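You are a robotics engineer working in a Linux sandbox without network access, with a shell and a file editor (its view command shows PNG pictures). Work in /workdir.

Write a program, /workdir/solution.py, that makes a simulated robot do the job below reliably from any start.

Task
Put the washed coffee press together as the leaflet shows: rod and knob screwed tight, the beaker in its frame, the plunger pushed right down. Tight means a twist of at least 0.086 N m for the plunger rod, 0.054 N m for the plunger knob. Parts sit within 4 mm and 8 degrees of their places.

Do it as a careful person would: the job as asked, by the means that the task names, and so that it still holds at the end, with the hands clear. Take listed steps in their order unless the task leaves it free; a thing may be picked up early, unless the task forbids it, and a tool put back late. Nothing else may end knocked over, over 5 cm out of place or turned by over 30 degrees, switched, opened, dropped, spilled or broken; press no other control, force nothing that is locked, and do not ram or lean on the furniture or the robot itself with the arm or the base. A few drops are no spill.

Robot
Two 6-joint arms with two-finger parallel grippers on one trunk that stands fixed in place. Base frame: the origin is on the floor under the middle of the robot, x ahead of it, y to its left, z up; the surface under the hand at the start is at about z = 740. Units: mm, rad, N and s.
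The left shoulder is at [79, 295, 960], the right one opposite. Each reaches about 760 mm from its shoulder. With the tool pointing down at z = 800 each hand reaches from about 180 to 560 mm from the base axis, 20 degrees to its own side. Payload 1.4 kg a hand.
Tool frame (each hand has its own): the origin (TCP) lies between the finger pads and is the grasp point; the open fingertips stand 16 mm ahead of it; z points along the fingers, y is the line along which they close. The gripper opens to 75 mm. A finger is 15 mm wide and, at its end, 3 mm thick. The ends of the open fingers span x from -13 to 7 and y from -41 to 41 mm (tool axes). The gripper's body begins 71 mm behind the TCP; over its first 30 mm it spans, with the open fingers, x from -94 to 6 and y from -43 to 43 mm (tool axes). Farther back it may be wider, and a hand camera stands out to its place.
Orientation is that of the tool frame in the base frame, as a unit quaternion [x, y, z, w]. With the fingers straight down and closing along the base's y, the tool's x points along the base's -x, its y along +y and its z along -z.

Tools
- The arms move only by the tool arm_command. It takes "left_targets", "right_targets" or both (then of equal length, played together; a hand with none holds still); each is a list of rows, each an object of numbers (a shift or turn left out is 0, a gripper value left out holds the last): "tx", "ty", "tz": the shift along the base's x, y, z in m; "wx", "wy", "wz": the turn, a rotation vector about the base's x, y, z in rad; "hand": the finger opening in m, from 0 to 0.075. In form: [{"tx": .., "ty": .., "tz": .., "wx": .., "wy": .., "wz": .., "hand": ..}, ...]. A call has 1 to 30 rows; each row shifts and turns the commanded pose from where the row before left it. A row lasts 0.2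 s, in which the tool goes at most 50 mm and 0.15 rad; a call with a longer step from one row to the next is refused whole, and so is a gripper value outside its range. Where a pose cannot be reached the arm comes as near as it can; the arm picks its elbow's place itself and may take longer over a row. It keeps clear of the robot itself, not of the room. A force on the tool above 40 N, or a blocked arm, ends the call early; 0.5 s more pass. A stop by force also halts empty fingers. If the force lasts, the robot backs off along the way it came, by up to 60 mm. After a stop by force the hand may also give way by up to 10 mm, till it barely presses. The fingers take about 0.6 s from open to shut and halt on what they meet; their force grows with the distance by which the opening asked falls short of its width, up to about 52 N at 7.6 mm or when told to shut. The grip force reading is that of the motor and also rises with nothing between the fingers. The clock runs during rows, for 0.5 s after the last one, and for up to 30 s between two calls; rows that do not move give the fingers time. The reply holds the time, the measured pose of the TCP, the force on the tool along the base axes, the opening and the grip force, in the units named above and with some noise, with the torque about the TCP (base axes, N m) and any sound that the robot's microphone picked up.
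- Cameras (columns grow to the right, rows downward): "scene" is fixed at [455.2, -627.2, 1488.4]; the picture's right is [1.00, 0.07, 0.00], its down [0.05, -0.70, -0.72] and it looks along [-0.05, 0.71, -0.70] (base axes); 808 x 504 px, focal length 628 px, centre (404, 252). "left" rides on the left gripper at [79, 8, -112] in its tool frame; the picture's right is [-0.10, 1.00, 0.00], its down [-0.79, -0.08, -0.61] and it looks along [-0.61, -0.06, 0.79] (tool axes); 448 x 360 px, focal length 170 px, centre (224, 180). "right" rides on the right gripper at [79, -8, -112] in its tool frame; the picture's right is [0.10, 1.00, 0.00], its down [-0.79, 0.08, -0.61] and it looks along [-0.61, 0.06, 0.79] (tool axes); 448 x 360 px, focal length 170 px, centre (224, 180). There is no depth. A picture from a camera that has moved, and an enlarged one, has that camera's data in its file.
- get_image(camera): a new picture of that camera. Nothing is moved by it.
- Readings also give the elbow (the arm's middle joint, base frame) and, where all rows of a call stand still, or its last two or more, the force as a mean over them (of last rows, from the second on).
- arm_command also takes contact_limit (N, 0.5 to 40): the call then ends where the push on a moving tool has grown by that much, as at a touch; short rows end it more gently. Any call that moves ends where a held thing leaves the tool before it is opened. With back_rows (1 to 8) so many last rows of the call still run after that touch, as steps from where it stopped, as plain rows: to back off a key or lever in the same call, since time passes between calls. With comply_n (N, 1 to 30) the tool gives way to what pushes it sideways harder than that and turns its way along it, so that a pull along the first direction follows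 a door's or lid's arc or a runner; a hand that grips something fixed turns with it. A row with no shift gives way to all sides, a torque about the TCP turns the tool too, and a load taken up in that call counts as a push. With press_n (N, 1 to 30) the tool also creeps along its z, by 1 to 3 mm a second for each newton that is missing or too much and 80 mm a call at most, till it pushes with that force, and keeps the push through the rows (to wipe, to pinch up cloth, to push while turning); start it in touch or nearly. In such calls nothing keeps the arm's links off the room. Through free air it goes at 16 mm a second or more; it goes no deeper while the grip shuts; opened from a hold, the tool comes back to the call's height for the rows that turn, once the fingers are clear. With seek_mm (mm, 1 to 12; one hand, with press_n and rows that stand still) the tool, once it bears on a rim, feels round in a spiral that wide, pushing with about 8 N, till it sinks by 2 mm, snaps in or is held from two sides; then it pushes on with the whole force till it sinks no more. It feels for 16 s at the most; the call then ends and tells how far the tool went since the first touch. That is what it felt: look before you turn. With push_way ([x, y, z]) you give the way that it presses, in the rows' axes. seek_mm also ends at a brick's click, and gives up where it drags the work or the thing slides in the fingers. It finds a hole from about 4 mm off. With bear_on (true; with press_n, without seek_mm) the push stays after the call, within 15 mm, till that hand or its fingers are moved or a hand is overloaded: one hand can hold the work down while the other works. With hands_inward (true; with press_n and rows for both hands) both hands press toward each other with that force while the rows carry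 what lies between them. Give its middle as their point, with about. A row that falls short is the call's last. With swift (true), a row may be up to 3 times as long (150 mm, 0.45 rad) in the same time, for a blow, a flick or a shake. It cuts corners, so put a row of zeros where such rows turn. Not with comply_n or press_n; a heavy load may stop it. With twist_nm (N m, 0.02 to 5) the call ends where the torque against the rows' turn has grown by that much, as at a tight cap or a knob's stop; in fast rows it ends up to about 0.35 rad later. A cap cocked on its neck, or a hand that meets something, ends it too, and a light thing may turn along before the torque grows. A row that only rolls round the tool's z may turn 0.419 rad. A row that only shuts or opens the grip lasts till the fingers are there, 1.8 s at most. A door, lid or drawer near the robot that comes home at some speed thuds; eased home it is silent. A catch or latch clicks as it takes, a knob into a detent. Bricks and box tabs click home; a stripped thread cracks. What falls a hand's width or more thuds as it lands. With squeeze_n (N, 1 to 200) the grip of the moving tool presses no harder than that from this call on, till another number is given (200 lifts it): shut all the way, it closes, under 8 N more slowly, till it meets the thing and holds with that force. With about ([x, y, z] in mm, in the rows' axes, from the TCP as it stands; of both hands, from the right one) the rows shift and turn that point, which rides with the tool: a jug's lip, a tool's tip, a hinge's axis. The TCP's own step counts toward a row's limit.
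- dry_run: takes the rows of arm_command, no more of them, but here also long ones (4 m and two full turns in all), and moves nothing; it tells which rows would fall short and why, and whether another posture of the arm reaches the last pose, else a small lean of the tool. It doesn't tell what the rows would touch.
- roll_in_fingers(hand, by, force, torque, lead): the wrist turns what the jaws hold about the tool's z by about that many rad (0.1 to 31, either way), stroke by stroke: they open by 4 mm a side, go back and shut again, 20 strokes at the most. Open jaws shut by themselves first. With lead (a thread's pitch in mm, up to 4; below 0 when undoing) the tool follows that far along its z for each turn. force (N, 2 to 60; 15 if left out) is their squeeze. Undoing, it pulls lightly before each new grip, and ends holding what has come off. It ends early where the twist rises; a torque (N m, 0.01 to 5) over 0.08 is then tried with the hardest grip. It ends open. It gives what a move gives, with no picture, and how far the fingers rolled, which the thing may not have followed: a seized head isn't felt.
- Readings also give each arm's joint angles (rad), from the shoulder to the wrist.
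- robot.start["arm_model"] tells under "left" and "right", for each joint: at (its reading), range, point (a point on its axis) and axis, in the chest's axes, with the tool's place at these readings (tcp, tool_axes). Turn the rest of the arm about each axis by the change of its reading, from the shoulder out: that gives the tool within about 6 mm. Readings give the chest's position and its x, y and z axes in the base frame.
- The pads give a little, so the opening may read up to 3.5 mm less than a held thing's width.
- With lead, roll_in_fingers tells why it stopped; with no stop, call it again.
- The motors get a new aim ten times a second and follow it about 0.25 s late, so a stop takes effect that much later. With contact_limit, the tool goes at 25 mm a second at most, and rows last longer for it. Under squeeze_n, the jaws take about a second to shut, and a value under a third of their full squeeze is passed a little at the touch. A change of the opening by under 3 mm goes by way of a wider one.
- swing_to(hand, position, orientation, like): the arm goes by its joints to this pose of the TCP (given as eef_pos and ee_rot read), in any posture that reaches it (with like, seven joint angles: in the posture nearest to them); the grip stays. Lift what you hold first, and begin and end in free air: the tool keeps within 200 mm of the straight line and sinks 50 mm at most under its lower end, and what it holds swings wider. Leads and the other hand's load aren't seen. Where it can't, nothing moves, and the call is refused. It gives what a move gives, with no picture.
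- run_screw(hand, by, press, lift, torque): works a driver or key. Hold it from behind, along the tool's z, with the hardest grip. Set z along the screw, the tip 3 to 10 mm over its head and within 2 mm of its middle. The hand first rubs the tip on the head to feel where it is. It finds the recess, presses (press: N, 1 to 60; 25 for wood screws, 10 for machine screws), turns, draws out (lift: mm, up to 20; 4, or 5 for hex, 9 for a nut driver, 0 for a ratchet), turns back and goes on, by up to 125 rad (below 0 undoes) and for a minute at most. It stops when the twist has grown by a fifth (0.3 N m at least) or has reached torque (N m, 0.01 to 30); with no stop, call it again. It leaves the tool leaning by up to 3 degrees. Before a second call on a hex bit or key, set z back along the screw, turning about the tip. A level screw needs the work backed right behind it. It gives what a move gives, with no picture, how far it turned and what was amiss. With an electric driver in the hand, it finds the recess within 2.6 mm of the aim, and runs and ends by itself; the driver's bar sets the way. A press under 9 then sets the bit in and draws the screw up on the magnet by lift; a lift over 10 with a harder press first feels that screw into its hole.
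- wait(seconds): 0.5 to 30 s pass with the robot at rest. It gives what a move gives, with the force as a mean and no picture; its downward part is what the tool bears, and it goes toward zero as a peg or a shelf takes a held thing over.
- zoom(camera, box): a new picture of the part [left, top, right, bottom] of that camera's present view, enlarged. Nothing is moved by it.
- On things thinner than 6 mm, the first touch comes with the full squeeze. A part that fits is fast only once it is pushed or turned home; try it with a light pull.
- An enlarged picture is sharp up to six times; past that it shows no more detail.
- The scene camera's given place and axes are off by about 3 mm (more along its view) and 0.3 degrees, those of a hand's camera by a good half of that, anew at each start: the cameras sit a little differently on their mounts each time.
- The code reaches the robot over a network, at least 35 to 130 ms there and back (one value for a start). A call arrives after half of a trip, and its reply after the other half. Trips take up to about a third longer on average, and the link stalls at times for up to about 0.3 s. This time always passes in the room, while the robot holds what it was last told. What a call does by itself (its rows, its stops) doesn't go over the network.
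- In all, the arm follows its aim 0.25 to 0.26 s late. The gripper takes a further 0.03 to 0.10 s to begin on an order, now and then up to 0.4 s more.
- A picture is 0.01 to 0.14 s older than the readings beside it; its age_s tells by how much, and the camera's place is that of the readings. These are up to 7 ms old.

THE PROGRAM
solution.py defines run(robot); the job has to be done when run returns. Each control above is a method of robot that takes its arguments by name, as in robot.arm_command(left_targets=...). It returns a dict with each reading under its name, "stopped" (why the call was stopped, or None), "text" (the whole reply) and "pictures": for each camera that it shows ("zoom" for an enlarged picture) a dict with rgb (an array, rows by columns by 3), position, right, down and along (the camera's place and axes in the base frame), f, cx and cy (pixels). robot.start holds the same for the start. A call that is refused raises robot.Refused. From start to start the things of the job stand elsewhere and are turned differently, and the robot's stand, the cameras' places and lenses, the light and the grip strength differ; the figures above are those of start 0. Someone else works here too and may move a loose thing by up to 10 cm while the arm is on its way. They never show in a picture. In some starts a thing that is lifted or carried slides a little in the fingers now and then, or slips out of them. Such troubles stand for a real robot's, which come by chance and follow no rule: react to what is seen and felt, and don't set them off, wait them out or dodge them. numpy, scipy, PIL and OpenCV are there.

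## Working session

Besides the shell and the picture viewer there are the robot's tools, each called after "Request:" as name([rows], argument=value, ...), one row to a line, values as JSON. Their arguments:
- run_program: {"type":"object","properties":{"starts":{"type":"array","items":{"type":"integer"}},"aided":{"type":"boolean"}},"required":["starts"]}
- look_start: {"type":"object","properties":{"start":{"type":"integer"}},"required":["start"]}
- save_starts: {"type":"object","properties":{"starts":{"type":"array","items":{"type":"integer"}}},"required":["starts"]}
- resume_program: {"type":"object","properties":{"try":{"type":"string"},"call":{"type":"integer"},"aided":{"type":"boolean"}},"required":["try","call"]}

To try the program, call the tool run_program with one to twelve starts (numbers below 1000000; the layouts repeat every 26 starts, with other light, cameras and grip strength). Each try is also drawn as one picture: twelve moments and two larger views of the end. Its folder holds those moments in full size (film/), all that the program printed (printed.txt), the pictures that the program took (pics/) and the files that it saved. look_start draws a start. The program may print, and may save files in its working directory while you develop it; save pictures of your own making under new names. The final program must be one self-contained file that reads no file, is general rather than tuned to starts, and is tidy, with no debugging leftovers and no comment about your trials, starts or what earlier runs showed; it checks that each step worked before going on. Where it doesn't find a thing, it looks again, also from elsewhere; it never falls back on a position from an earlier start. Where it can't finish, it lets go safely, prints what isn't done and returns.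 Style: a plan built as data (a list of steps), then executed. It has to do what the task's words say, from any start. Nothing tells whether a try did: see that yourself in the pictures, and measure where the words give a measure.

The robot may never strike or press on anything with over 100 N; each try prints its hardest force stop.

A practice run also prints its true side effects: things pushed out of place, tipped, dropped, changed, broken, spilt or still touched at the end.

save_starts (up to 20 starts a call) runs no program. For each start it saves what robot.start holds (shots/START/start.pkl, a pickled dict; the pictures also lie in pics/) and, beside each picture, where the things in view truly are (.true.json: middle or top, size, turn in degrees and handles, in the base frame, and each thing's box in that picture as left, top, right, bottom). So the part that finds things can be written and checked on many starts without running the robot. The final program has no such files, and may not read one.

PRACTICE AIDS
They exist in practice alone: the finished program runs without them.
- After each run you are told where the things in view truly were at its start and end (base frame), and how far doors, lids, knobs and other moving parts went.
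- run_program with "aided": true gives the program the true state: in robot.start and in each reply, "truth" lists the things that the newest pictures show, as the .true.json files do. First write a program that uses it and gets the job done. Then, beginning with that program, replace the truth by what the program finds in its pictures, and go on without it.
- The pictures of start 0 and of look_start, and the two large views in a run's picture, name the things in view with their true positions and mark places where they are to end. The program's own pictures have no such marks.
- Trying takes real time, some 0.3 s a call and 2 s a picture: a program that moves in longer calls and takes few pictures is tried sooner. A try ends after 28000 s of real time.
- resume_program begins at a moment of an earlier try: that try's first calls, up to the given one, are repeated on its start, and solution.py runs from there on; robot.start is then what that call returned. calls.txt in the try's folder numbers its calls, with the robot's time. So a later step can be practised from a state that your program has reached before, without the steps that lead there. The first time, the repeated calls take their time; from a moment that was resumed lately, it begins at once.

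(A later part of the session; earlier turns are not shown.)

Request:
run_program(starts=[156,157,158,160,161,162,163,164,165,166,167,168])

```text
start 156: the program ran to its end; ended at 1482 s after 793 calls; force stops 0; side effects: none; picture: runs/045_start156/film.png
truly, at the start (base frame, mm): cross plate middle [410.0, -49.0, 749.0], turned -40.0 degrees; mesh disc middle [283.0, 26.0, 759.0], turned -48.0 degrees; spring plate middle [354.0, 90.0, 760.0], turned -48.0 degrees; press lid middle [450.0, -193.0, 759.0], turned 143.0 degrees; glass beaker middle [654.0, 22.0, 799.0], turned 171.0 degrees; press frame middle [494.0, 72.0, 793.0], turned 39.0 degrees; plunger rod middle [413.0, 143.0, 822.0], turned -138.0 degrees; plunger knob middle [494.0, -112.0, 752.0], turned 78.0 degrees; leaflet middle [550.0, 326.0, 873.0], turned -49.0 degrees; drying board middle [343.0, 80.0, 749.0], turned -48.0 degrees; pizza box lid flap middle [182.0, 292.0, 741.0], turned to 0.0 degrees (shut 90.0, open 0.0); pizza box left lid wing middle [181.0, 447.0, 741.0], turned to 0.0 degrees (shut 90.0, open 0.0); pizza box lid middle [101.0, 372.0, 741.0], turned to 0.0 degrees (shut 90.0, open 0.0)
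truly, at the end (base frame, mm): cross plate middle [468.0, 50.0, 758.0], turned -66.0 degrees; mesh disc middle [469.0, 50.0, 752.0], turned -103.0 degrees; spring plate middle [468.0, 50.0, 754.0], turned -73.0 degrees; press lid middle [468.0, 50.0, 871.0], turned -60.0 degrees; glass beaker middle [469.0, 50.0, 805.0], turned 172.0 degrees; press frame middle [486.0, 64.0, 793.0], turned 37.0 degrees; plunger rod middle [468.0, 50.0, 830.0], turned 154.0 degrees; plunger knob middle [468.0, 50.0, 909.0], turned -119.0 degrees; pizza box lid flap middle [182.0, 292.0, 741.0], turned to 0.0 degrees (shut 90.0, open 0.0); leaflet middle [550.0, 326.0, 873.0], turned -49.0 degrees; pizza box left lid wing middle [181.0, 447.0, 741.0], turned to 0.0 degrees (shut 90.0, open 0.0); pizza box lid middle [101.0, 372.0, 741.0], turned to 0.0 degrees (shut 90.0, open 0.0); drying board middle [343.0, 80.0, 749.0], turned -48.0 degrees
truly, parts that move: pizza box lid flap turns from 90 (shut) to 0 (open) degrees: 0 at the start, 0 to 0 on the way, 0 at the end; pizza box left lid wing turns from 90 (shut) to 0 (open) degrees: 0 at the start, 0 to 0 on the way, 0 at the end; pizza box lid turns from 90 (shut) to 0 (open) degrees: 0 at the start, 0 to 0 on the way, 0 at the end

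start 157: the program ran to its end; ended at 1389 s after 728 calls; force stops 0; side effects: none; picture: runs/045_start157/film.png
truly, at the start (base frame, mm): cross plate middle [303.0, 5.0, 749.0], turned 61.0 degrees; mesh disc middle [422.0, 92.0, 759.0], turned -83.0 degrees; spring plate middle [516.0, 103.0, 760.0], turned -83.0 degrees; press lid middle [408.0, -59.0, 759.0], turned -107.0 degrees; glass beaker middle [474.0, -204.0, 799.0], turned 8.0 degrees; press frame middle [516.0, -47.0, 793.0], turned 87.0 degrees; plunger rod middle [596.0, 112.0, 822.0], turned -173.0 degrees; plunger knob middle [331.0, -159.0, 752.0], turned -51.0 degrees; drying board middle [501.0, 101.0, 749.0], turned -83.0 degrees; tea towel middle [436.0, -407.0, 757.0]
truly, at the end (base frame, mm): cross plate middle [502.0, -74.0, 758.0], turned 31.0 degrees; mesh disc middle [502.0, -74.0, 752.0], turned -119.0 degrees; spring plate middle [502.0, -73.0, 754.0], turned -158.0 degrees; press lid middle [502.0, -74.0, 871.0], turned -132.0 degrees; glass beaker middle [502.0, -74.0, 805.0], turned 20.0 degrees; press frame middle [511.0, -54.0, 793.0], turned 68.0 degrees; plunger rod middle [502.0, -74.0, 830.0], turned 128.0 degrees; plunger knob middle [502.0, -74.0, 909.0], turned -102.0 degrees; tea towel middle [436.0, -407.0, 757.0]; pizza box right lid wing middle [376.0, 487.0, 741.0], turned to 0.0 degrees (shut 90.0, open 0.0); pizza box lid flap middle [485.0, 377.0, 741.0], turned to 0.0 degrees (shut 90.0, open 0.0); pizza box lid middle [485.0, 491.0, 741.0], turned to 0.0 degrees (shut 90.0, open 0.0); drying board middle [501.0, 101.0, 749.0], turned -83.0 degrees; pizza box right back ear middle [368.0, 610.0, 741.0], turned to 0.0 degrees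 (shut 90.0, open 0.0)
truly, parts that move: pizza box lid flap turns from 90 (shut) to 0 (open) degrees: 0 at the start, 0 to 0 on the way, 0 at the end; pizza box right lid wing turns from 90 (shut) to 0 (open) degrees: 0 at the start, 0 to 0 on the way, 0 at the end; pizza box lid turns from 90 (shut) to 0 (open) degrees: 0 at the start, 0 to 0 on the way, 0 at the end; pizza box right back ear turns from 90 (shut) to 0 (open) degrees: 0 at the start, 0 to 0 on the way, 0 at the end; pizza box left lid wing turns from 90 (shut) to 0 (open) degrees: 0 at the start, 0 to 0 on the way, 0 at the end

start 158: the program ran to its end; ended at 1361 s after 553 calls; force stops 0; side effects: none; picture: runs/045_start158/film.png
truly, at the start (base frame, mm): cross plate middle [309.0, -169.0, 749.0], turned 162.0 degrees; mesh disc middle [347.0, -23.0, 759.0], turned -76.0 degrees; spring plate middle [439.0, 0.0, 760.0], turned -76.0 degrees; press lid middle [329.0, -351.0, 759.0], turned -73.0 degrees; glass beaker middle [460.0, -315.0, 799.0], turned 28.0 degrees; press frame middle [508.0, -183.0, 793.0], turned 178.0 degrees; plunger rod middle [517.0, 19.0, 822.0], turned -166.0 degrees; plunger knob middle [384.0, -118.0, 752.0], turned -70.0 degrees; drying board middle [425.0, -4.0, 749.0], turned -76.0 degrees; pizza box lid flap middle [435.0, 227.0, 741.0], turned to 0.0 degrees (shut 90.0, open 0.0); pizza box right lid wing middle [326.0, 337.0, 741.0], turned to 0.0 degrees (shut 90.0, open 0.0); tea towel middle [386.0, -557.0, 757.0]; pizza box lid middle [435.0, 341.0, 741.0], turned to 0.0 degrees (shut 90.0, open 0.0)
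truly, at the end (base frame, mm): cross plate middle [320.0, -134.0, 749.0], turned 147.0 degrees; mesh disc middle [352.0, -122.0, 742.0], turned 104.0 degrees; spring plate middle [463.0, -102.0, 742.0], turned -147.0 degrees; press lid middle [329.0, -351.0, 759.0], turned -73.0 degrees; glass beaker middle [460.0, -315.0, 799.0], turned 28.0 degrees; press frame middle [508.0, -183.0, 793.0], turned 178.0 degrees; plunger rod middle [517.0, 22.0, 822.0], turned -169.0 degrees; plunger knob middle [389.0, -122.0, 752.0], turned -69.0 degrees; pizza box right lid wing middle [326.0, 337.0, 741.0], turned to 0.0 degrees (shut 90.0, open 0.0); pizza box lid middle [435.0, 341.0, 741.0], turned to 0.0 degrees (shut 90.0, open 0.0); pizza box lid flap middle [435.0, 227.0, 741.0], turned to 0.0 degrees (shut 90.0, open 0.0); pizza box right back ear middle [317.0, 460.0, 741.0], turned to 0.0 degrees (shut 90.0, open 0.0); pizza box back wall middle [435.0, 459.0, 741.0], turned to -0.0 degrees (shut 90.0, open 0.0); pizza box left lid wing middle [544.0, 337.0, 741.0], turned to 0.0 degrees (shut 90.0, open 0.0); tea towel middle [386.0, -557.0, 757.0]; pizza box right side middle [317.0, 581.0, 741.0], turned to 0.0 degrees (shut 90.0, open 0.0)
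truly, parts that move: pizza box lid flap turns from 90 (shut) to 0 (open) degrees: 0 at the start, 0 to 0 on the way, 0 at the end; pizza box right lid wing turns from 90 (shut) to 0 (open) degrees: 0 at the start, 0 to 0 on the way, 0 at the end; pizza box lid turns from 90 (shut) to 0 (open) degrees: 0 at the start, 0 to 0 on the way, 0 at the end; pizza box left lid wing turns from 90 (shut) to 0 (open) degrees: 0 at the start, 0 to 0 on the way, 0 at the end; pizza box right back ear turns from 90 (shut) to 0 (open) degrees: 0 at the start, 0 to 0 on the way, 0 at the end; pizza box back wall turns from 90 (shut) to 0 (open) degrees: -0 at the start, -0 to -0 on the way, -0 at the end; pizza box right side turns from 90 (shut) to 0 (open) degrees: 0 at the start, 0 to 0 on the way, 0 at the end; pizza box left back ear turns from 90 (shut) to 0 (open) degrees: 0 at the start, 0 to 0 on the way, 0 at the end
[543] step 2 lost sight of the mesh disc

start 160: the program ran to its end; ended at 1447 s after 793 calls; force stops 0; side effects: none; picture: runs/045_start160/film.png
truly, at the start (base frame, mm): cross plate middle [367.0, -20.0, 749.0], turned -124.0 degrees; mesh disc middle [320.0, 136.0, 759.0], turned -90.0 degrees; spring plate middle [415.0, 135.0, 760.0], turned -90.0 degrees; press lid middle [350.0, -143.0, 759.0], turned -55.0 degrees; glass beaker middle [491.0, -142.0, 799.0], turned 106.0 degrees; press frame middle [513.0, 12.0, 793.0], turned 31.0 degrees; plunger rod middle [495.0, 134.0, 822.0], turned 180.0 degrees; plunger knob middle [397.0, -231.0, 752.0], turned -162.0 degrees; drying board middle [400.0, 135.0, 749.0], turned -90.0 degrees; tea towel middle [386.0, -407.0, 757.0]; pizza box lid flap middle [435.0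, 377.0, 741.0], turned to 0.0 degrees (shut 90.0, open 0.0); pizza box right lid wing middle [326.0, 487.0, 741.0], turned to 0.0 degrees (shut 90.0, open 0.0)
truly, at the end (base frame, mm): cross plate middle [485.0, -6.0, 758.0], turned -128.0 degrees; mesh disc middle [484.0, -5.0, 752.0], turned -137.0 degrees; spring plate middle [484.0, -5.0, 754.0], turned -142.0 degrees; press lid middle [485.0, -5.0, 871.0], turned -38.0 degrees; glass beaker middle [484.0, -5.0, 805.0], turned 138.0 degrees; press frame middle [504.0, 6.0, 793.0], turned 29.0 degrees; plunger rod middle [485.0, -6.0, 830.0], turned 130.0 degrees; plunger knob middle [485.0, -6.0, 909.0], turned -107.0 degrees; tea towel middle [386.0, -407.0, 757.0]; pizza box lid flap middle [435.0, 377.0, 741.0], turned to 0.0 degrees (shut 90.0, open 0.0); drying board middle [400.0, 135.0, 749.0], turned -90.0 degrees; pizza box right lid wing middle [326.0, 487.0, 741.0], turned to 0.0 degrees (shut 90.0, open 0.0); pizza box lid middle [435.0, 491.0, 741.0], turned to 0.0 degrees (shut 90.0, open 0.0); pizza box left lid wing middle [544.0, 487.0, 741.0], turned to 0.0 degrees (shut 90.0, open 0.0); pizza box back wall middle [435.0, 609.0, 741.0], turned to -0.0 degrees (shut 90.0, open 0.0)
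truly, parts that move: pizza box lid flap turns from 90 (shut) to 0 (open) degrees: 0 at the start, 0 to 0 on the way, 0 at the end; pizza box right lid wing turns from 90 (shut) to 0 (open) degrees: 0 at the start, 0 to 0 on the way, 0 at the end; pizza box lid turns from 90 (shut) to 0 (open) degrees: 0 at the start, 0 to 0 on the way, 0 at the end; pizza box left lid wing turns from 90 (shut) to 0 (open) degrees: 0 at the start, 0 to 0 on the way, 0 at the end; pizza box back wall turns from 90 (shut) to 0 (open) degrees: -0 at the start, -0 to -0 on the way, -0 at the end; pizza box right back ear turns from 90 (shut) to 0 (open) degrees: 0 at the start, 0 to 0 on the way, 0 at the end

start 161: the program ran to its end; ended at 1677 s after 933 calls; force stops 0; side effects: none; picture: runs/045_start161/film.png
truly, at the start (base frame, mm): cross plate middle [378.0, -125.0, 749.0], turned -112.0 degrees; mesh disc middle [351.0, 108.0, 759.0], turned -97.0 degrees; spring plate middle [445.0, 96.0, 760.0], turned -97.0 degrees; press lid middle [550.0, -265.0, 759.0], turned -90.0 degrees; glass beaker middle [425.0, -286.0, 799.0], turned -107.0 degrees; press frame middle [501.0, -120.0, 793.0], turned -109.0 degrees; plunger rod middle [525.0, 85.0, 822.0], turned 173.0 degrees; plunger knob middle [282.0, -234.0, 752.0], turned -18.0 degrees; tea towel middle [386.0, -507.0, 757.0]; drying board middle [431.0, 97.0, 749.0], turned -97.0 degrees; pizza box lid flap middle [435.0, 277.0, 741.0], turned to 0.0 degrees (shut 90.0, open 0.0); pizza box right lid wing middle [326.0, 387.0, 741.0], turned to 0.0 degrees (shut 90.0, open 0.0)
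truly, at the end (base frame, mm): cross plate middle [497.0, -90.0, 758.0], turned 63.0 degrees; mesh disc middle [498.0, -91.0, 752.0], turned -14.0 degrees; spring plate middle [498.0, -91.0, 754.0], turned -14.0 degrees; press lid middle [498.0, -91.0, 871.0], turned -64.0 degrees; glass beaker middle [498.0, -91.0, 805.0], turned -105.0 degrees; press frame middle [499.0, -114.0, 793.0], turned -91.0 degrees; plunger rod middle [497.0, -90.0, 830.0], turned -114.0 degrees; plunger knob middle [497.0, -90.0, 909.0], turned -73.0 degrees; pizza box right lid wing middle [326.0, 387.0, 741.0], turned to 0.0 degrees (shut 90.0, open 0.0); pizza box lid flap middle [435.0, 277.0, 741.0], turned to 0.0 degrees (shut 90.0, open 0.0); pizza box lid middle [435.0, 391.0, 741.0], turned to 0.0 degrees (shut 90.0, open 0.0); tea towel middle [386.0, -507.0, 757.0]; pizza box right back ear middle [317.0, 510.0, 741.0], turned to 0.0 degrees (shut 90.0, open 0.0); drying board middle [431.0, 97.0, 749.0], turned -98.0 degrees; pizza box back wall middle [435.0, 509.0, 741.0], turned to -0.0 degrees (shut 90.0, open 0.0); pizza box left lid wing middle [544.0, 387.0, 741.0], turned to 0.0 degrees (shut 90.0, open 0.0)
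truly, parts that move: pizza box lid flap turns from 90 (shut) to 0 (open) degrees: 0 at the start, 0 to 0 on the way, 0 at the end; pizza box right lid wing turns from 90 (shut) to 0 (open) degrees: 0 at the start, 0 to 0 on the way, 0 at the end; pizza box lid turns from 90 (shut) to 0 (open) degrees: 0 at the start, 0 to 0 on the way, 0 at the end; pizza box left lid wing turns from 90 (shut) to 0 (open) degrees: 0 at the start, 0 to 0 on the way, 0 at the end; pizza box right back ear turns from 90 (shut) to 0 (open) degrees: 0 at the start, 0 to 0 on the way, 0 at the end; pizza box back wall turns from 90 (shut) to 0 (open) degrees: -0 at the start, -0 to -0 on the way, -0 at the end; pizza box right side turns from 90 (shut) to 0 (open) degrees: 0 at the start, 0 to 0 on the way, 0 at the end; pizza box left back ear turns from 90 (shut) to 0 (open) degrees: 0 at the start, 0 to 0 on the way, 0 at the end

start 162: the program ran to its end; ended at 2017 s after 848 calls; force stops 0; side effects: none; picture: runs/045_start162/film.png
truly, at the start (base frame, mm): cross plate middle [387.0, -87.0, 749.0], turned -26.0 degrees; mesh disc middle [342.0, 64.0, 759.0], turned -84.0 degrees; spring plate middle [436.0, 73.0, 760.0], turned -84.0 degrees; press lid middle [346.0, -229.0, 759.0], turned 143.0 degrees; glass beaker middle [492.0, -310.0, 799.0], turned 55.0 degrees; press frame middle [485.0, -119.0, 793.0], turned -88.0 degrees; plunger rod middle [516.0, 81.0, 822.0], turned -174.0 degrees; plunger knob middle [344.0, -322.0, 752.0], turned 110.0 degrees; drying board middle [421.0, 72.0, 749.0], turned -84.0 degrees; pizza box lid flap middle [435.0, 227.0, 741.0], turned to 0.0 degrees (shut 90.0, open 0.0); pizza box right lid wing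 middle [326.0, 337.0, 741.0], turned to 0.0 degrees (shut 90.0, open 0.0); pizza box lid middle [435.0, 341.0, 741.0], turned to 0.0 degrees (shut 90.0, open 0.0)
truly, at the end (base frame, mm): cross plate middle [322.0, -56.0, 749.0], turned -49.0 degrees; mesh disc middle [275.0, -12.0, 741.0], turned 59.0 degrees; spring plate middle [472.0, 72.0, 757.0], turned -80.0 degrees; press lid middle [346.0, -229.0, 759.0], turned 143.0 degrees; glass beaker middle [492.0, -310.0, 799.0], turned 55.0 degrees; press frame middle [485.0, -119.0, 793.0], turned -88.0 degrees; plunger rod middle [589.0, 117.0, 753.0], turned 88.0 degrees; plunger knob middle [344.0, -322.0, 752.0], turned 110.0 degrees; pizza box right lid wing middle [326.0, 337.0, 741.0], turned to 0.0 degrees (shut 90.0, open 0.0); pizza box lid middle [435.0, 341.0, 741.0], turned to 0.0 degrees (shut 90.0, open 0.0); pizza box right back ear middle [317.0, 460.0, 741.0], turned to 0.0 degrees (shut 90.0, open 0.0); pizza box lid flap middle [435.0, 227.0, 741.0], turned to 0.0 degrees (shut 90.0, open 0.0); pizza box back wall middle [435.0, 459.0, 741.0], turned to -0.0 degrees (shut 90.0, open 0.0); pizza box left lid wing middle [544.0, 337.0, 741.0], turned to 0.0 degrees (shut 90.0, open 0.0); tea towel middle [386.0, -557.0, 757.0]; drying board middle [431.0, 76.0, 749.0], turned -84.0 degrees
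truly, parts that move: pizza box lid flap turns from 90 (shut) to 0 (open) degrees: 0 at the start, 0 to 0 on the way, 0 at the end; pizza box right lid wing turns from 90 (shut) to 0 (open) degrees: 0 at the start, 0 to 0 on the way, 0 at the end; pizza box lid turns from 90 (shut) to 0 (open) degrees: 0 at the start, 0 to 0 on the way, 0 at the end; pizza box left lid wing turns from 90 (shut) to 0 (open) degrees: 0 at the start, 0 to 0 on the way, 0 at the end; pizza box right back ear turns from 90 (shut) to 0 (open) degrees: 0 at the start, 0 to 0 on the way, 0 at the end; pizza box back wall turns from 90 (shut) to 0 (open) degrees: -0 at the start, -0 to -0 on the way, -0 at the end; pizza box right side turns from 90 (shut) to 0 (open) degrees: 0 at the start, 0 to 0 on the way, 0 at the end; pizza box left back ear turns from 90 (shut) to 0 (open) degrees: 0 at the start, 0 to 0 on the way, 0 at the end
[847] step 2 the left arm stopped in row 1 (left hand): the held thing left the tool; the commanded pose is now the measured one

start 163: the program ran to its end; ended at 1382 s after 713 calls; force stops 0; side effects: none; picture: runs/045_start163/film.png
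truly, at the start (base frame, mm): cross plate middle [533.0, 59.0, 749.0], turned 79.0 degrees; mesh disc middle [411.0, 187.0, 759.0], turned -72.0 degrees; spring plate middle [501.0, 217.0, 760.0], turned -72.0 degrees; press lid middle [339.0, -18.0, 759.0], turned -12.0 degrees; glass beaker middle [486.0, -180.0, 799.0], turned -85.0 degrees; press frame middle [526.0, -37.0, 793.0], turned -173.0 degrees; plunger rod middle [576.0, 242.0, 822.0], turned -162.0 degrees; plunger knob middle [328.0, -106.0, 752.0], turned 116.0 degrees; drying board middle [486.0, 212.0, 749.0], turned -72.0 degrees; pizza box lid flap middle [485.0, 377.0, 741.0], turned to 0.0 degrees (shut 90.0, open 0.0); pizza box right lid wing middle [376.0, 487.0, 741.0], turned to 0.0 degrees (shut 90.0, open 0.0); tea towel middle [436.0, -407.0, 757.0]; pizza box lid middle [485.0, 491.0, 741.0], turned to 0.0 degrees (shut 90.0, open 0.0)
truly, at the end (base frame, mm): cross plate middle [540.0, -41.0, 758.0], turned 47.0 degrees; mesh disc middle [540.0, -41.0, 752.0], turned -171.0 degrees; spring plate middle [540.0, -40.0, 754.0], turned 157.0 degrees; press lid middle [540.0, -41.0, 871.0], turned -73.0 degrees; glass beaker middle [540.0, -41.0, 805.0], turned -63.0 degrees; press frame middle [518.0, -40.0, 793.0], turned 178.0 degrees; plunger rod middle [540.0, -41.0, 830.0], turned 95.0 degrees; plunger knob middle [540.0, -41.0, 909.0], turned 71.0 degrees; tea towel middle [436.0, -407.0, 757.0]; pizza box right lid wing middle [376.0, 487.0, 741.0], turned to 0.0 degrees (shut 90.0, open 0.0); pizza box lid flap middle [485.0, 377.0, 741.0], turned to 0.0 degrees (shut 90.0, open 0.0); drying board middle [486.0, 212.0, 749.0], turned -72.0 degrees; pizza box lid middle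 [485.0, 491.0, 741.0], turned to 0.0 degrees (shut 90.0, open 0.0); pizza box right back ear middle [368.0, 610.0, 741.0], turned to 0.0 degrees (shut 90.0, open 0.0)
truly, parts that move: pizza box lid flap turns from 90 (shut) to 0 (open) degrees: 0 at the start, 0 to 0 on the way, 0 at the end; pizza box right lid wing turns from 90 (shut) to 0 (open) degrees: 0 at the start, 0 to 0 on the way, 0 at the end; pizza box lid turns from 90 (shut) to 0 (open) degrees: 0 at the start, 0 to 0 on the way, 0 at the end; pizza box right back ear turns from 90 (shut) to 0 (open) degrees: 0 at the start, 0 to 0 on the way, 0 at the end; pizza box left lid wing turns from 90 (shut) to 0 (open) degrees: 0 at the start, 0 to 0 on the way, 0 at the end; pizza box back wall turns from 90 (shut) to 0 (open) degrees: -0 at the start, -0 to -0 on the way, -0 at the end; pizza box left back ear turns from 90 (shut) to 0 (open) degrees: 0 at the start, 0 to 0 on the way, 0 at the end

start 164: the program ran to its end; ended at 1667 s after 911 calls; force stops 0; side effects: none; picture: runs/045_start164/film.png
truly, at the start (base frame, mm): cross plate middle [437.0, 20.0, 749.0], turned -20.0 degrees; mesh disc middle [445.0, 174.0, 759.0], turned -72.0 degrees; spring plate middle [536.0, 202.0, 760.0], turned -72.0 degrees; press lid middle [593.0, 29.0, 759.0], turned 166.0 degrees; glass beaker middle [479.0, -200.0, 799.0], turned -26.0 degrees; press frame middle [600.0, -95.0, 793.0], turned 172.0 degrees; plunger rod middle [612.0, 227.0, 822.0], turned -162.0 degrees; plunger knob middle [494.0, -57.0, 752.0], turned 128.0 degrees; tea towel middle [486.0, -407.0, 757.0]; drying board middle [521.0, 198.0, 749.0], turned -72.0 degrees; pizza box lid flap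 middle [535.0, 377.0, 741.0], turned to 0.0 degrees (shut 90.0, open 0.0); pizza box right lid wing middle [426.0, 487.0, 741.0], turned to 0.0 degrees (shut 90.0, open 0.0)
truly, at the end (base frame, mm): cross plate middle [616.0, -91.0, 758.0], turned 2.0 degrees; mesh disc middle [615.0, -91.0, 752.0], turned -94.0 degrees; spring plate middle [615.0, -91.0, 754.0], turned -125.0 degrees; press lid middle [615.0, -92.0, 871.0], turned 145.0 degrees; glass beaker middle [615.0, -91.0, 805.0], turned 17.0 degrees; press frame middle [593.0, -93.0, 793.0], turned -174.0 degrees; plunger rod middle [616.0, -91.0, 830.0], turned 152.0 degrees; plunger knob middle [616.0, -91.0, 909.0], turned 167.0 degrees; tea towel middle [486.0, -407.0, 757.0]; pizza box right lid wing middle [426.0, 487.0, 741.0], turned to 0.0 degrees (shut 90.0, open 0.0); drying board middle [521.0, 197.0, 749.0], turned -73.0 degrees; pizza box lid flap middle [535.0, 377.0, 741.0], turned to 0.0 degrees (shut 90.0, open 0.0); pizza box lid middle [535.0, 491.0, 741.0], turned to 0.0 degrees (shut 90.0, open 0.0); pizza box right back ear middle [418.0, 610.0, 741.0], turned to 0.0 degrees (shut 90.0, open 0.0)
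truly, parts that move: pizza box lid flap turns from 90 (shut) to 0 (open) degrees: 0 at the start, 0 to 0 on the way, 0 at the end; pizza box right lid wing turns from 90 (shut) to 0 (open) degrees: 0 at the start, 0 to 0 on the way, 0 at the end; pizza box lid turns from 90 (shut) to 0 (open) degrees: 0 at the start, 0 to 0 on the way, 0 at the end; pizza box right back ear turns from 90 (shut) to 0 (open) degrees: 0 at the start, 0 to 0 on the way, 0 at the end; pizza box left lid wing turns from 90 (shut) to 0 (open) degrees: 0 at the start, 0 to 0 on the way, 0 at the end; pizza box back wall turns from 90 (shut) to 0 (open) degrees: -0 at the start, -0 to -0 on the way, -0 at the end; pizza box left back ear turns from 90 (shut) to 0 (open) degrees: 0 at the start, 0 to 0 on the way, 0 at the end

start 165: the program ran to its end; ended at 1508 s after 772 calls; force stops 0; side effects: none; picture: runs/045_start165/film.png
truly, at the start (base frame, mm): cross plate middle [497.0, -71.0, 749.0], turned -103.0 degrees; mesh disc middle [356.0, 34.0, 759.0], turned -81.0 degrees; spring plate middle [450.0, 49.0, 760.0], turned -81.0 degrees; press lid middle [381.0, -90.0, 759.0], turned -64.0 degrees; glass beaker middle [309.0, -273.0, 799.0], turned -98.0 degrees; press frame middle [462.0, -249.0, 793.0], turned 116.0 degrees; plunger rod middle [529.0, 61.0, 822.0], turned -171.0 degrees; plunger knob middle [408.0, -371.0, 752.0], turned 105.0 degrees; drying board middle [435.0, 47.0, 749.0], turned -81.0 degrees; pizza box lid flap middle [435.0, 227.0, 741.0], turned to 0.0 degrees (shut 90.0, open 0.0); pizza box right lid wing middle [326.0, 337.0, 741.0], turned to 0.0 degrees (shut 90.0, open 0.0); pizza box lid middle [435.0, 341.0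, 741.0], turned to 0.0 degrees (shut 90.0, open 0.0)
truly, at the end (base frame, mm): cross plate middle [468.0, -261.0, 758.0], turned 63.0 degrees; mesh disc middle [468.0, -261.0, 752.0], turned 68.0 degrees; spring plate middle [468.0, -261.0, 754.0], turned 85.0 degrees; press lid middle [469.0, -261.0, 871.0], turned 78.0 degrees; glass beaker middle [469.0, -261.0, 805.0], turned -102.0 degrees; press frame middle [461.0, -242.0, 793.0], turned 112.0 degrees; plunger rod middle [468.0, -261.0, 830.0], turned -65.0 degrees; plunger knob middle [468.0, -261.0, 909.0], turned -66.0 degrees; pizza box right lid wing middle [326.0, 337.0, 741.0], turned to 0.0 degrees (shut 90.0, open 0.0); pizza box lid middle [435.0, 341.0, 741.0], turned to 0.0 degrees (shut 90.0, open 0.0); pizza box lid flap middle [435.0, 227.0, 741.0], turned to 0.0 degrees (shut 90.0, open 0.0); pizza box right back ear middle [317.0, 460.0, 741.0], turned to 0.0 degrees (shut 90.0, open 0.0); pizza box back wall middle [435.0, 459.0, 741.0], turned to -0.0 degrees (shut 90.0, open 0.0); tea towel middle [386.0, -557.0, 757.0]; pizza box left lid wing middle [544.0, 337.0, 741.0], turned to 0.0 degrees (shut 90.0, open 0.0); drying board middle [436.0, 47.0, 749.0], turned -81.0 degrees
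truly, parts that move: pizza box lid flap turns from 90 (shut) to 0 (open) degrees: 0 at the start, 0 to 0 on the way, 0 at the end; pizza box right lid wing turns from 90 (shut) to 0 (open) degrees: 0 at the start, 0 to 0 on the way, 0 at the end; pizza box lid turns from 90 (shut) to 0 (open) degrees: 0 at the start, 0 to 0 on the way, 0 at the end; pizza box left lid wing turns from 90 (shut) to 0 (open) degrees: 0 at the start, 0 to 0 on the way, 0 at the end; pizza box right back ear turns from 90 (shut) to 0 (open) degrees: 0 at the start, 0 to 0 on the way, 0 at the end; pizza box back wall turns from 90 (shut) to 0 (open) degrees: -0 at the start, -0 to -0 on the way, -0 at the end; pizza box right side turns from 90 (shut) to 0 (open) degrees: 0 at the start, 0 to 0 on the way, 0 at the end; pizza box left back ear turns from 90 (shut) to 0 (open) degrees: 0 at the start, 0 to 0 on the way, 0 at the end

start 166: the program ran to its end; ended at 1633 s after 778 calls; force stops 0; side effects: none; picture: runs/045_start166/film.png
truly, at the start (base frame, mm): cross plate middle [556.0, 246.0, 749.0], turned 25.0 degrees; mesh disc middle [425.0, 117.0, 759.0], turned -94.0 degrees; spring plate middle [520.0, 110.0, 760.0], turned -94.0 degrees; press lid middle [425.0, -80.0, 759.0], turned 85.0 degrees; glass beaker middle [538.0, -145.0, 799.0], turned -66.0 degrees; press frame middle [556.0, -24.0, 793.0], turned -19.0 degrees; plunger rod middle [599.0, 104.0, 822.0], turned 176.0 degrees; plunger knob middle [383.0, -177.0, 752.0], turned 96.0 degrees; tea towel middle [486.0, -407.0, 757.0]; drying board middle [505.0, 111.0, 749.0], turned -94.0 degrees; pizza box lid flap middle [535.0, 377.0, 741.0], turned to 0.0 degrees (shut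 90.0, open 0.0); pizza box right lid wing middle [426.0, 487.0, 741.0], turned to 0.0 degrees (shut 90.0, open 0.0)
truly, at the end (base frame, mm): cross plate middle [531.0, -25.0, 758.0], turned 123.0 degrees; mesh disc middle [531.0, -25.0, 752.0], turned -30.0 degrees; spring plate middle [531.0, -25.0, 754.0], turned 24.0 degrees; press lid middle [531.0, -25.0, 871.0], turned 57.0 degrees; glass beaker middle [531.0, -25.0, 805.0], turned -76.0 degrees; press frame middle [553.0, -23.0, 793.0], turned 7.0 degrees; plunger rod middle [531.0, -25.0, 830.0], turned -61.0 degrees; plunger knob middle [531.0, -25.0, 909.0], turned 88.0 degrees; tea towel middle [486.0, -407.0, 757.0]; pizza box right lid wing middle [426.0, 487.0, 741.0], turned to 0.0 degrees (shut 90.0, open 0.0); pizza box lid flap middle [535.0, 377.0, 741.0], turned to 0.0 degrees (shut 90.0, open 0.0); drying board middle [505.0, 111.0, 749.0], turned -94.0 degrees; pizza box lid middle [535.0, 491.0, 741.0], turned to 0.0 degrees (shut 90.0, open 0.0); pizza box right back ear middle [418.0, 610.0, 741.0], turned to 0.0 degrees (shut 90.0, open 0.0)
truly, parts that move: pizza box lid flap turns from 90 (shut) to 0 (open) degrees: 0 at the start, 0 to 0 on the way, 0 at the end; pizza box right lid wing turns from 90 (shut) to 0 (open) degrees: 0 at the start, 0 to 0 on the way, 0 at the end; pizza box lid turns from 90 (shut) to 0 (open) degrees: 0 at the start, 0 to 0 on the way, 0 at the end; pizza box right back ear turns from 90 (shut) to 0 (open) degrees: 0 at the start, 0 to 0 on the way, 0 at the end; pizza box left lid wing turns from 90 (shut) to 0 (open) degrees: 0 at the start, 0 to 0 on the way, 0 at the end; pizza box back wall turns from 90 (shut) to 0 (open) degrees: -0 at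 the start, -0 to -0 on the way, -0 at the end

start 167: the program ran to its end; ended at 1418 s after 729 calls; force stops 0; side effects: none; picture: runs/045_start167/film.png
truly, at the start (base frame, mm): cross plate middle [402.0, 51.0, 749.0], turned -89.0 degrees; mesh disc middle [321.0, 215.0, 759.0], turned -107.0 degrees; spring plate middle [411.0, 188.0, 760.0], turned -107.0 degrees; press lid middle [364.0, -47.0, 759.0], turned 75.0 degrees; glass beaker middle [521.0, -210.0, 799.0], turned -159.0 degrees; press frame middle [525.0, -49.0, 793.0], turned 145.0 degrees; plunger rod middle [488.0, 164.0, 822.0], turned 163.0 degrees; plunger knob middle [419.0, -154.0, 752.0], turned 74.0 degrees; tea towel middle [387.0, -407.0, 757.0]; drying board middle [397.0, 192.0, 749.0], turned -107.0 degrees; pizza box lid flap middle [435.0, 378.0, 741.0], turned to 0.0 degrees (shut 90.0, open 0.0); pizza box right lid wing middle [326.0, 488.0, 741.0], turned to 0.0 degrees (shut 90.0, open 0.0); yellow napkin middle [627.0, -411.0, 755.0]; pizza box lid middle [435.0, 491.0, 741.0], turned to 0.0 degrees (shut 90.0, open 0.0)
truly, at the end (base frame, mm): cross plate middle [535.0, -59.0, 758.0], turned 0.0 degrees; mesh disc middle [534.0, -60.0, 752.0], turned -76.0 degrees; spring plate middle [535.0, -60.0, 754.0], turned -62.0 degrees; press lid middle [535.0, -60.0, 871.0], turned -2.0 degrees; glass beaker middle [535.0, -59.0, 805.0], turned -150.0 degrees; press frame middle [520.0, -44.0, 793.0], turned 135.0 degrees; plunger rod middle [535.0, -59.0, 830.0], turned -160.0 degrees; plunger knob middle [535.0, -59.0, 909.0], turned 41.0 degrees; tea towel middle [387.0, -407.0, 757.0]; drying board middle [397.0, 192.0, 749.0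], turned -107.0 degrees; pizza box lid flap middle [435.0, 378.0, 741.0], turned to 0.0 degrees (shut 90.0, open 0.0); pizza box right lid wing middle [326.0, 488.0, 741.0], turned to 0.0 degrees (shut 90.0, open 0.0); pizza box lid middle [435.0, 491.0, 741.0], turned to 0.0 degrees (shut 90.0, open 0.0); pizza box left lid wing middle [544.0, 488.0, 741.0], turned to 0.0 degrees (shut 90.0, open 0.0); yellow napkin middle [627.0, -411.0, 755.0]
truly, parts that move: pizza box lid flap turns from 90 (shut) to 0 (open) degrees: 0 at the start, 0 to 0 on the way, 0 at the end; pizza box right lid wing turns from 90 (shut) to 0 (open) degrees: 0 at the start, 0 to 0 on the way, 0 at the end; pizza box lid turns from 90 (shut) to 0 (open) degrees: 0 at the start, 0 to 0 on the way, 0 at the end; pizza box left lid wing turns from 90 (shut) to 0 (open) degrees: 0 at the start, 0 to 0 on the way, 0 at the end; pizza box back wall turns from 90 (shut) to 0 (open) degrees: -0 at the start, -0 to -0 on the way, -0 at the end; pizza box right back ear turns from 90 (shut) to 0 (open) degrees: 0 at the start, 0 to 0 on the way, 0 at the end

start 168: the program ran to its end; ended at 1311 s after 637 calls; force stops 0; side effects: none; picture: runs/045_start168/film.png
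truly, at the start (base frame, mm): cross plate middle [445.0, -4.0, 749.0], turned -100.0 degrees; mesh disc middle [401.0, 264.0, 759.0], turned -95.0 degrees; spring plate middle [495.0, 255.0, 760.0], turned -95.0 degrees; press lid middle [372.0, 103.0, 759.0], turned 150.0 degrees; glass beaker middle [612.0, -94.0, 799.0], turned 126.0 degrees; press frame middle [521.0, 106.0, 793.0], turned -169.0 degrees; plunger rod middle [575.0, 248.0, 822.0], turned 175.0 degrees; plunger knob middle [331.0, -139.0, 752.0], turned -130.0 degrees; drying board middle [481.0, 257.0, 749.0], turned -95.0 degrees; pizza box lid flap middle [485.0, 427.0, 741.0], turned to 0.0 degrees (shut 90.0, open 0.0); pizza box right lid wing middle [376.0, 537.0, 741.0], turned to 0.0 degrees (shut 90.0, open 0.0); tea towel middle [436.0, -357.0, 757.0]; pizza box lid middle [485.0, 541.0, 741.0], turned to 0.0 degrees (shut 90.0, open 0.0)
truly, at the end (base frame, mm): cross plate middle [537.0, 105.0, 758.0], turned -104.0 degrees; mesh disc middle [537.0, 106.0, 752.0], turned -139.0 degrees; spring plate middle [536.0, 106.0, 754.0], turned -139.0 degrees; press lid middle [537.0, 106.0, 871.0], turned 102.0 degrees; glass beaker middle [537.0, 105.0, 805.0], turned 121.0 degrees; press frame middle [516.0, 105.0, 793.0], turned -180.0 degrees; plunger rod middle [537.0, 105.0, 830.0], turned 121.0 degrees; plunger knob middle [537.0, 105.0, 909.0], turned -155.0 degrees; tea towel middle [436.0, -357.0, 757.0]; drying board middle [481.0, 257.0, 749.0], turned -95.0 degrees; pizza box lid flap middle [485.0, 427.0, 741.0], turned to 0.0 degrees (shut 90.0, open 0.0); pizza box right lid wing middle [376.0, 537.0, 741.0], turned to 0.0 degrees (shut 90.0, open 0.0); pizza box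 lid middle [485.0, 541.0, 741.0], turned to 0.0 degrees (shut 90.0, open 0.0)
truly, parts that move: pizza box lid flap turns from 90 (shut) to 0 (open) degrees: 0 at the start, 0 to 0 on the way, 0 at the end; pizza box right lid wing turns from 90 (shut) to 0 (open) degrees: 0 at the start, 0 to 0 on the way, 0 at the end; pizza box lid turns from 90 (shut) to 0 (open) degrees: 0 at the start, 0 to 0 on the way, 0 at the end; pizza box left lid wing turns from 90 (shut) to 0 (open) degrees: 0 at the start, 0 to 0 on the way, 0 at the end; pizza box right back ear turns from 90 (shut) to 0 (open) degrees: 0 at the start, 0 to 0 on the way, 0 at the end; pizza box back wall turns from 90 (shut) to 0 (open) degrees: -0 at the start, -0 to -0 on the way, -0 at the end; pizza box left back ear turns from 90 (shut) to 0 (open) degrees: 0 at the start, 0 to 0 on the way, 0 at the end
```

```bash
cd /workdir; for d in runs/045_start*; do echo "== ${d##*/}"; grep -E "EXP|STOP" $d/log.txt | head -12 | sed -E 's/; the commanded.*//; s/stopped in //; s/ +/ /g' | cut -c1-120; done
```

```text
== 045_start156
[65] EXP mesh disc off 15 right tilt 0.27 57.8 57.8 [ 0.1 -0.3 8.2]
[91] EXP mesh disc off 0 right tilt 0.26 59.8 59.8 [-0.2 -0.1 10.1]
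[115] EXP mesh disc off 15 right tilt 0.26 57.7 57.7 [ 0.7 -0.1 10.8]
[138] EXP mesh disc off 0 right tilt 0.26 59.8 59.8 [ 0.6 -0.1 9.3]
[165] EXP spring plate off 15 left tilt 0.26 56.6 56.6 [-0. -0.1 9.6]
[189] EXP spring plate off 0 right tilt 0.40 58.1 58.1 [ 0.2 -0.1 9.7]
[216] EXP spring plate off 15 left tilt 0.26 56.4 56.4 [-0.6 -0. 9.9]
[243] EXP spring plate off 0 right tilt 0.40 57.8 57.8 [ 1.2 -0.1 8.7]
[745] STOP row 23 (right hand): the arm was blocked
== 045_start157
[69] EXP mesh disc off 0 left tilt 0.26 59.9 59.9 [ 0.2 -0.1 8.6]
[94] EXP mesh disc off 15 left tilt 0.26 58.0 58.0 [-0.1 -0. 9.4]
[120] EXP mesh disc off 0 left tilt 0.25 59.8 59.8 [-0.1 -0.1 9.1]
[146] EXP mesh disc off 15 left tilt 0.26 57.7 57.7 [ 0.9 -0.1 9.9]
[172] EXP spring plate off 0 left tilt 0.41 58.2 58.2 [ 0.5 -0. 8.3]
[197] EXP spring plate off 15 left tilt 0.55 56.4 56.4 [ 0.1 -0. 9.2]
[225] EXP spring plate off 0 left tilt 0.40 57.9 57.9 [ 0.2 -0. 9.3]
[253] EXP spring plate off 15 left tilt 0.40 56.5 56.5 [ 0.2 -0.1 9.6]
== 045_start158
[70] STOP row 12 (right hand): the held thing left the tool
[71] EXP DROP mesh disc off 0 the right arm row 12 (right hand): the held thing left the tool
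[115] EXP spring plate off 0 right tilt 0.40 57.9 57.9 [ 0.4 -0.1 10.6]
[138] EXP spring plate off 15 right tilt 0.55 56.0 55.5 [0.7 0. 9.4]
[176] EXP spring plate off 0 right tilt 0.39 58.2 57.9 [-0.6 -0.2 10.7]
[202] EXP spring plate off 15 right tilt 0.55 56.9 56.9 [ 0.3 -0. 9.8]
== 045_start160
[61] EXP mesh disc off 15 left tilt 0.25 57.8 57.8 [ 1. 0.7 10. ]
[92] EXP mesh disc off 0 left tilt 0.26 59.5 59.5 [-0.2 0.4 9.2]
[117] EXP mesh disc off 15 left tilt 0.25 58.1 58.1 [-0.4 0.2 9.9]
[140] EXP mesh disc off 0 left tilt 0.26 59.5 59.5 [-0.7 0.2 8. ]
[166] EXP spring plate off 15 left tilt 0.54 56.4 56.4 [-0.1 0.1 9.3]
[192] EXP spring plate off 0 left tilt 0.55 57.9 57.9 [0.3 0.1 9. ]
[216] EXP spring plate off 15 left tilt 0.54 56.3 56.3 [0.7 0.1 7.8]
[240] EXP spring plate off 0 left tilt 0.40 57.9 57.9 [0.9 0.1 9.4]
== 045_start161
[118] EXP mesh disc off 15 left tilt 0.26 58.0 58.0 [-0.7 0.3 9. ]
[144] EXP mesh disc off 0 left tilt 0.26 59.8 59.8 [0.4 0.2 9.2]
[171] EXP mesh disc off 15 left tilt 0.25 57.8 57.8 [0.2 0.1 9.5]
[200] EXP mesh disc off 0 left tilt 0.26 59.3 59.3 [-0.3 0.1 9.9]
[223] EXP spring plate off 15 left tilt 0.55 56.3 56.5 [ 0. -0. 9.5]
[250] EXP spring plate off 0 left tilt 0.39 57.8 57.8 [ 1.1 0.1 10.2]
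[276] EXP spring plate off 15 left tilt 0.55 56.5 56.5 [0.1 0.1 9.3]
[304] EXP spring plate off 0 left tilt 0.39 57.8 57.8 [ 0.8 -0. 10.5]
== 045_start162
[58] EXP mesh disc off 15 right tilt 0.25 58.0 57.4 [ 0.4 -0.1 11.1]
[78] STOP row 10 (right hand): the held thing left the tool
[79] EXP DROP mesh disc off 0 the right arm row 10 (right hand): the held thing left the tool
[112] STOP row 8 (left hand): the held thing left the tool
[113] EXP DROP spring plate off 15 the left arm row 8 (left hand): the held thing left the tool
[561] STOP row 3 (left hand): the held thing left the tool
[661] STOP row 1 (left hand): the held thing left the tool
[760] STOP row 1 (left hand): the held thing left the tool
== 045_start163
[59] EXP mesh disc off 0 left tilt 0.26 59.7 59.7 [0.1 0. 9.6]
[84] EXP mesh disc off 15 left tilt 0.26 57.9 57.9 [0.7 0. 9.4]
[110] EXP mesh disc off 0 left tilt 0.26 59.9 58.9 [ 0.1 -0. 10.4]
[135] EXP mesh disc off 15 left tilt 0.26 59.5 57.7 [ 0.7 0.1 10.4]
[160] EXP spring plate off 0 left tilt 0.40 58.1 57.7 [0.4 0. 9.7]
[186] EXP spring plate off 15 left tilt 0.54 57.0 56.4 [ 0.2 0. 10.1]
[210] EXP spring plate off 0 left tilt 0.40 58.0 57.7 [ 0.6 -0. 9.1]
[237] EXP spring plate off 15 left tilt 0.55 57.3 57.3 [ 1. -0. 9.7]
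== 045_start164
[87] EXP mesh disc off 15 left tilt 0.25 57.9 57.5 [ 0.8 -0.2 11.3]
[115] EXP mesh disc off 0 left tilt 0.26 59.7 59.7 [-0.1 -0.1 9.3]
[141] EXP mesh disc off 15 left tilt 0.25 57.3 57.3 [-0.1 -0.1 8.9]
[169] EXP mesh disc off 0 left tilt 0.26 59.6 59.6 [-0. -0.1 9. ]
[195] EXP spring plate off 15 left tilt 0.55 56.2 56.1 [ 0.7 -0. 8.9]
[229] EXP spring plate off 0 left tilt 0.39 57.9 57.9 [-0.4 -0.1 9.9]
[258] EXP spring plate off 15 left tilt 0.55 56.2 56.0 [ 3.9 -0. 13.2]
[287] EXP spring plate off 0 left tilt 0.39 58.1 58.1 [-0.1 -0. 9.5]
== 045_start165
[80] EXP mesh disc off 15 left tilt 0.24 57.7 57.7 [-0.2 -0.1 9.5]
[107] EXP mesh disc off 0 left tilt 0.25 59.7 59.7 [ 0.1 -0.1 9.2]
[132] EXP mesh disc off 15 left tilt 0.26 57.7 57.7 [ 0.4 -0. 8.5]
[157] EXP mesh disc off 0 left tilt 0.25 59.6 59.6 [ 0.1 -0. 9.5]
[180] EXP spring plate off 15 left tilt 0.55 56.5 56.3 [ 1.3 -0.1 9. ]
[196] STOP row 13 (left hand): the held thing left the tool
[197] EXP DROP spring plate off 0 the left arm row 13 (left hand): the held thing left the tool
[470] STOP row 9 (left hand): the held thing left the tool
== 045_start166
[82] EXP mesh disc off 0 left tilt 0.26 59.7 59.7 [-0.1 0. 8.5]
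[107] EXP mesh disc off 15 left tilt 0.26 57.7 57.5 [ 1.1 0.1 11.3]
[128] STOP row 17 (left hand): the held thing left the tool
[129] EXP DROP mesh disc off 0 the left arm row 17 (left hand): the held thing left the tool
[214] EXP DROP spring plate off 0 no way to take the spring plate
== 045_start167
[65] EXP mesh disc off 0 left tilt 0.26 59.6 59.6 [0.6 0.4 9.5]
[89] EXP mesh disc off 15 left tilt 0.25 57.8 57.8 [-0.7 0.3 10.2]
[114] EXP mesh disc off 0 left tilt 0.26 59.5 58.5 [0.1 0.2 8.7]
[139] EXP mesh disc off 15 left tilt 0.26 59.4 59.4 [0. 0.1 9.3]
[164] EXP spring plate off 0 left tilt 0.40 58.2 57.7 [ 1.1 0.2 10.9]
[192] EXP spring plate off 15 left tilt 0.54 57.4 56.2 [-0.1 0.2 11.7]
[216] EXP spring plate off 0 left tilt 0.40 58.1 58.1 [ 1.3 0.1 11.3]
[242] EXP spring plate off 15 left tilt 0.55 56.1 56.6 [ 2.5 0.1 11.8]
== 045_start168
[70] EXP mesh disc off 15 left tilt 0.26 58.1 57.7 [0.9 0. 9.6]
[96] EXP mesh disc off 0 left tilt 0.26 59.4 59.4 [0.7 0. 8.5]
[125] EXP mesh disc off 15 left tilt 0.26 57.7 57.7 [ 0.2 0. 10.8]
[151] EXP mesh disc off 0 left tilt 0.26 59.8 59.2 [0.9 0. 9.9]
[170] STOP row 8 (left hand): the held thing left the tool
[171] EXP DROP spring plate off 15 the left arm row 8 (left hand): the held thing left the tool
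```

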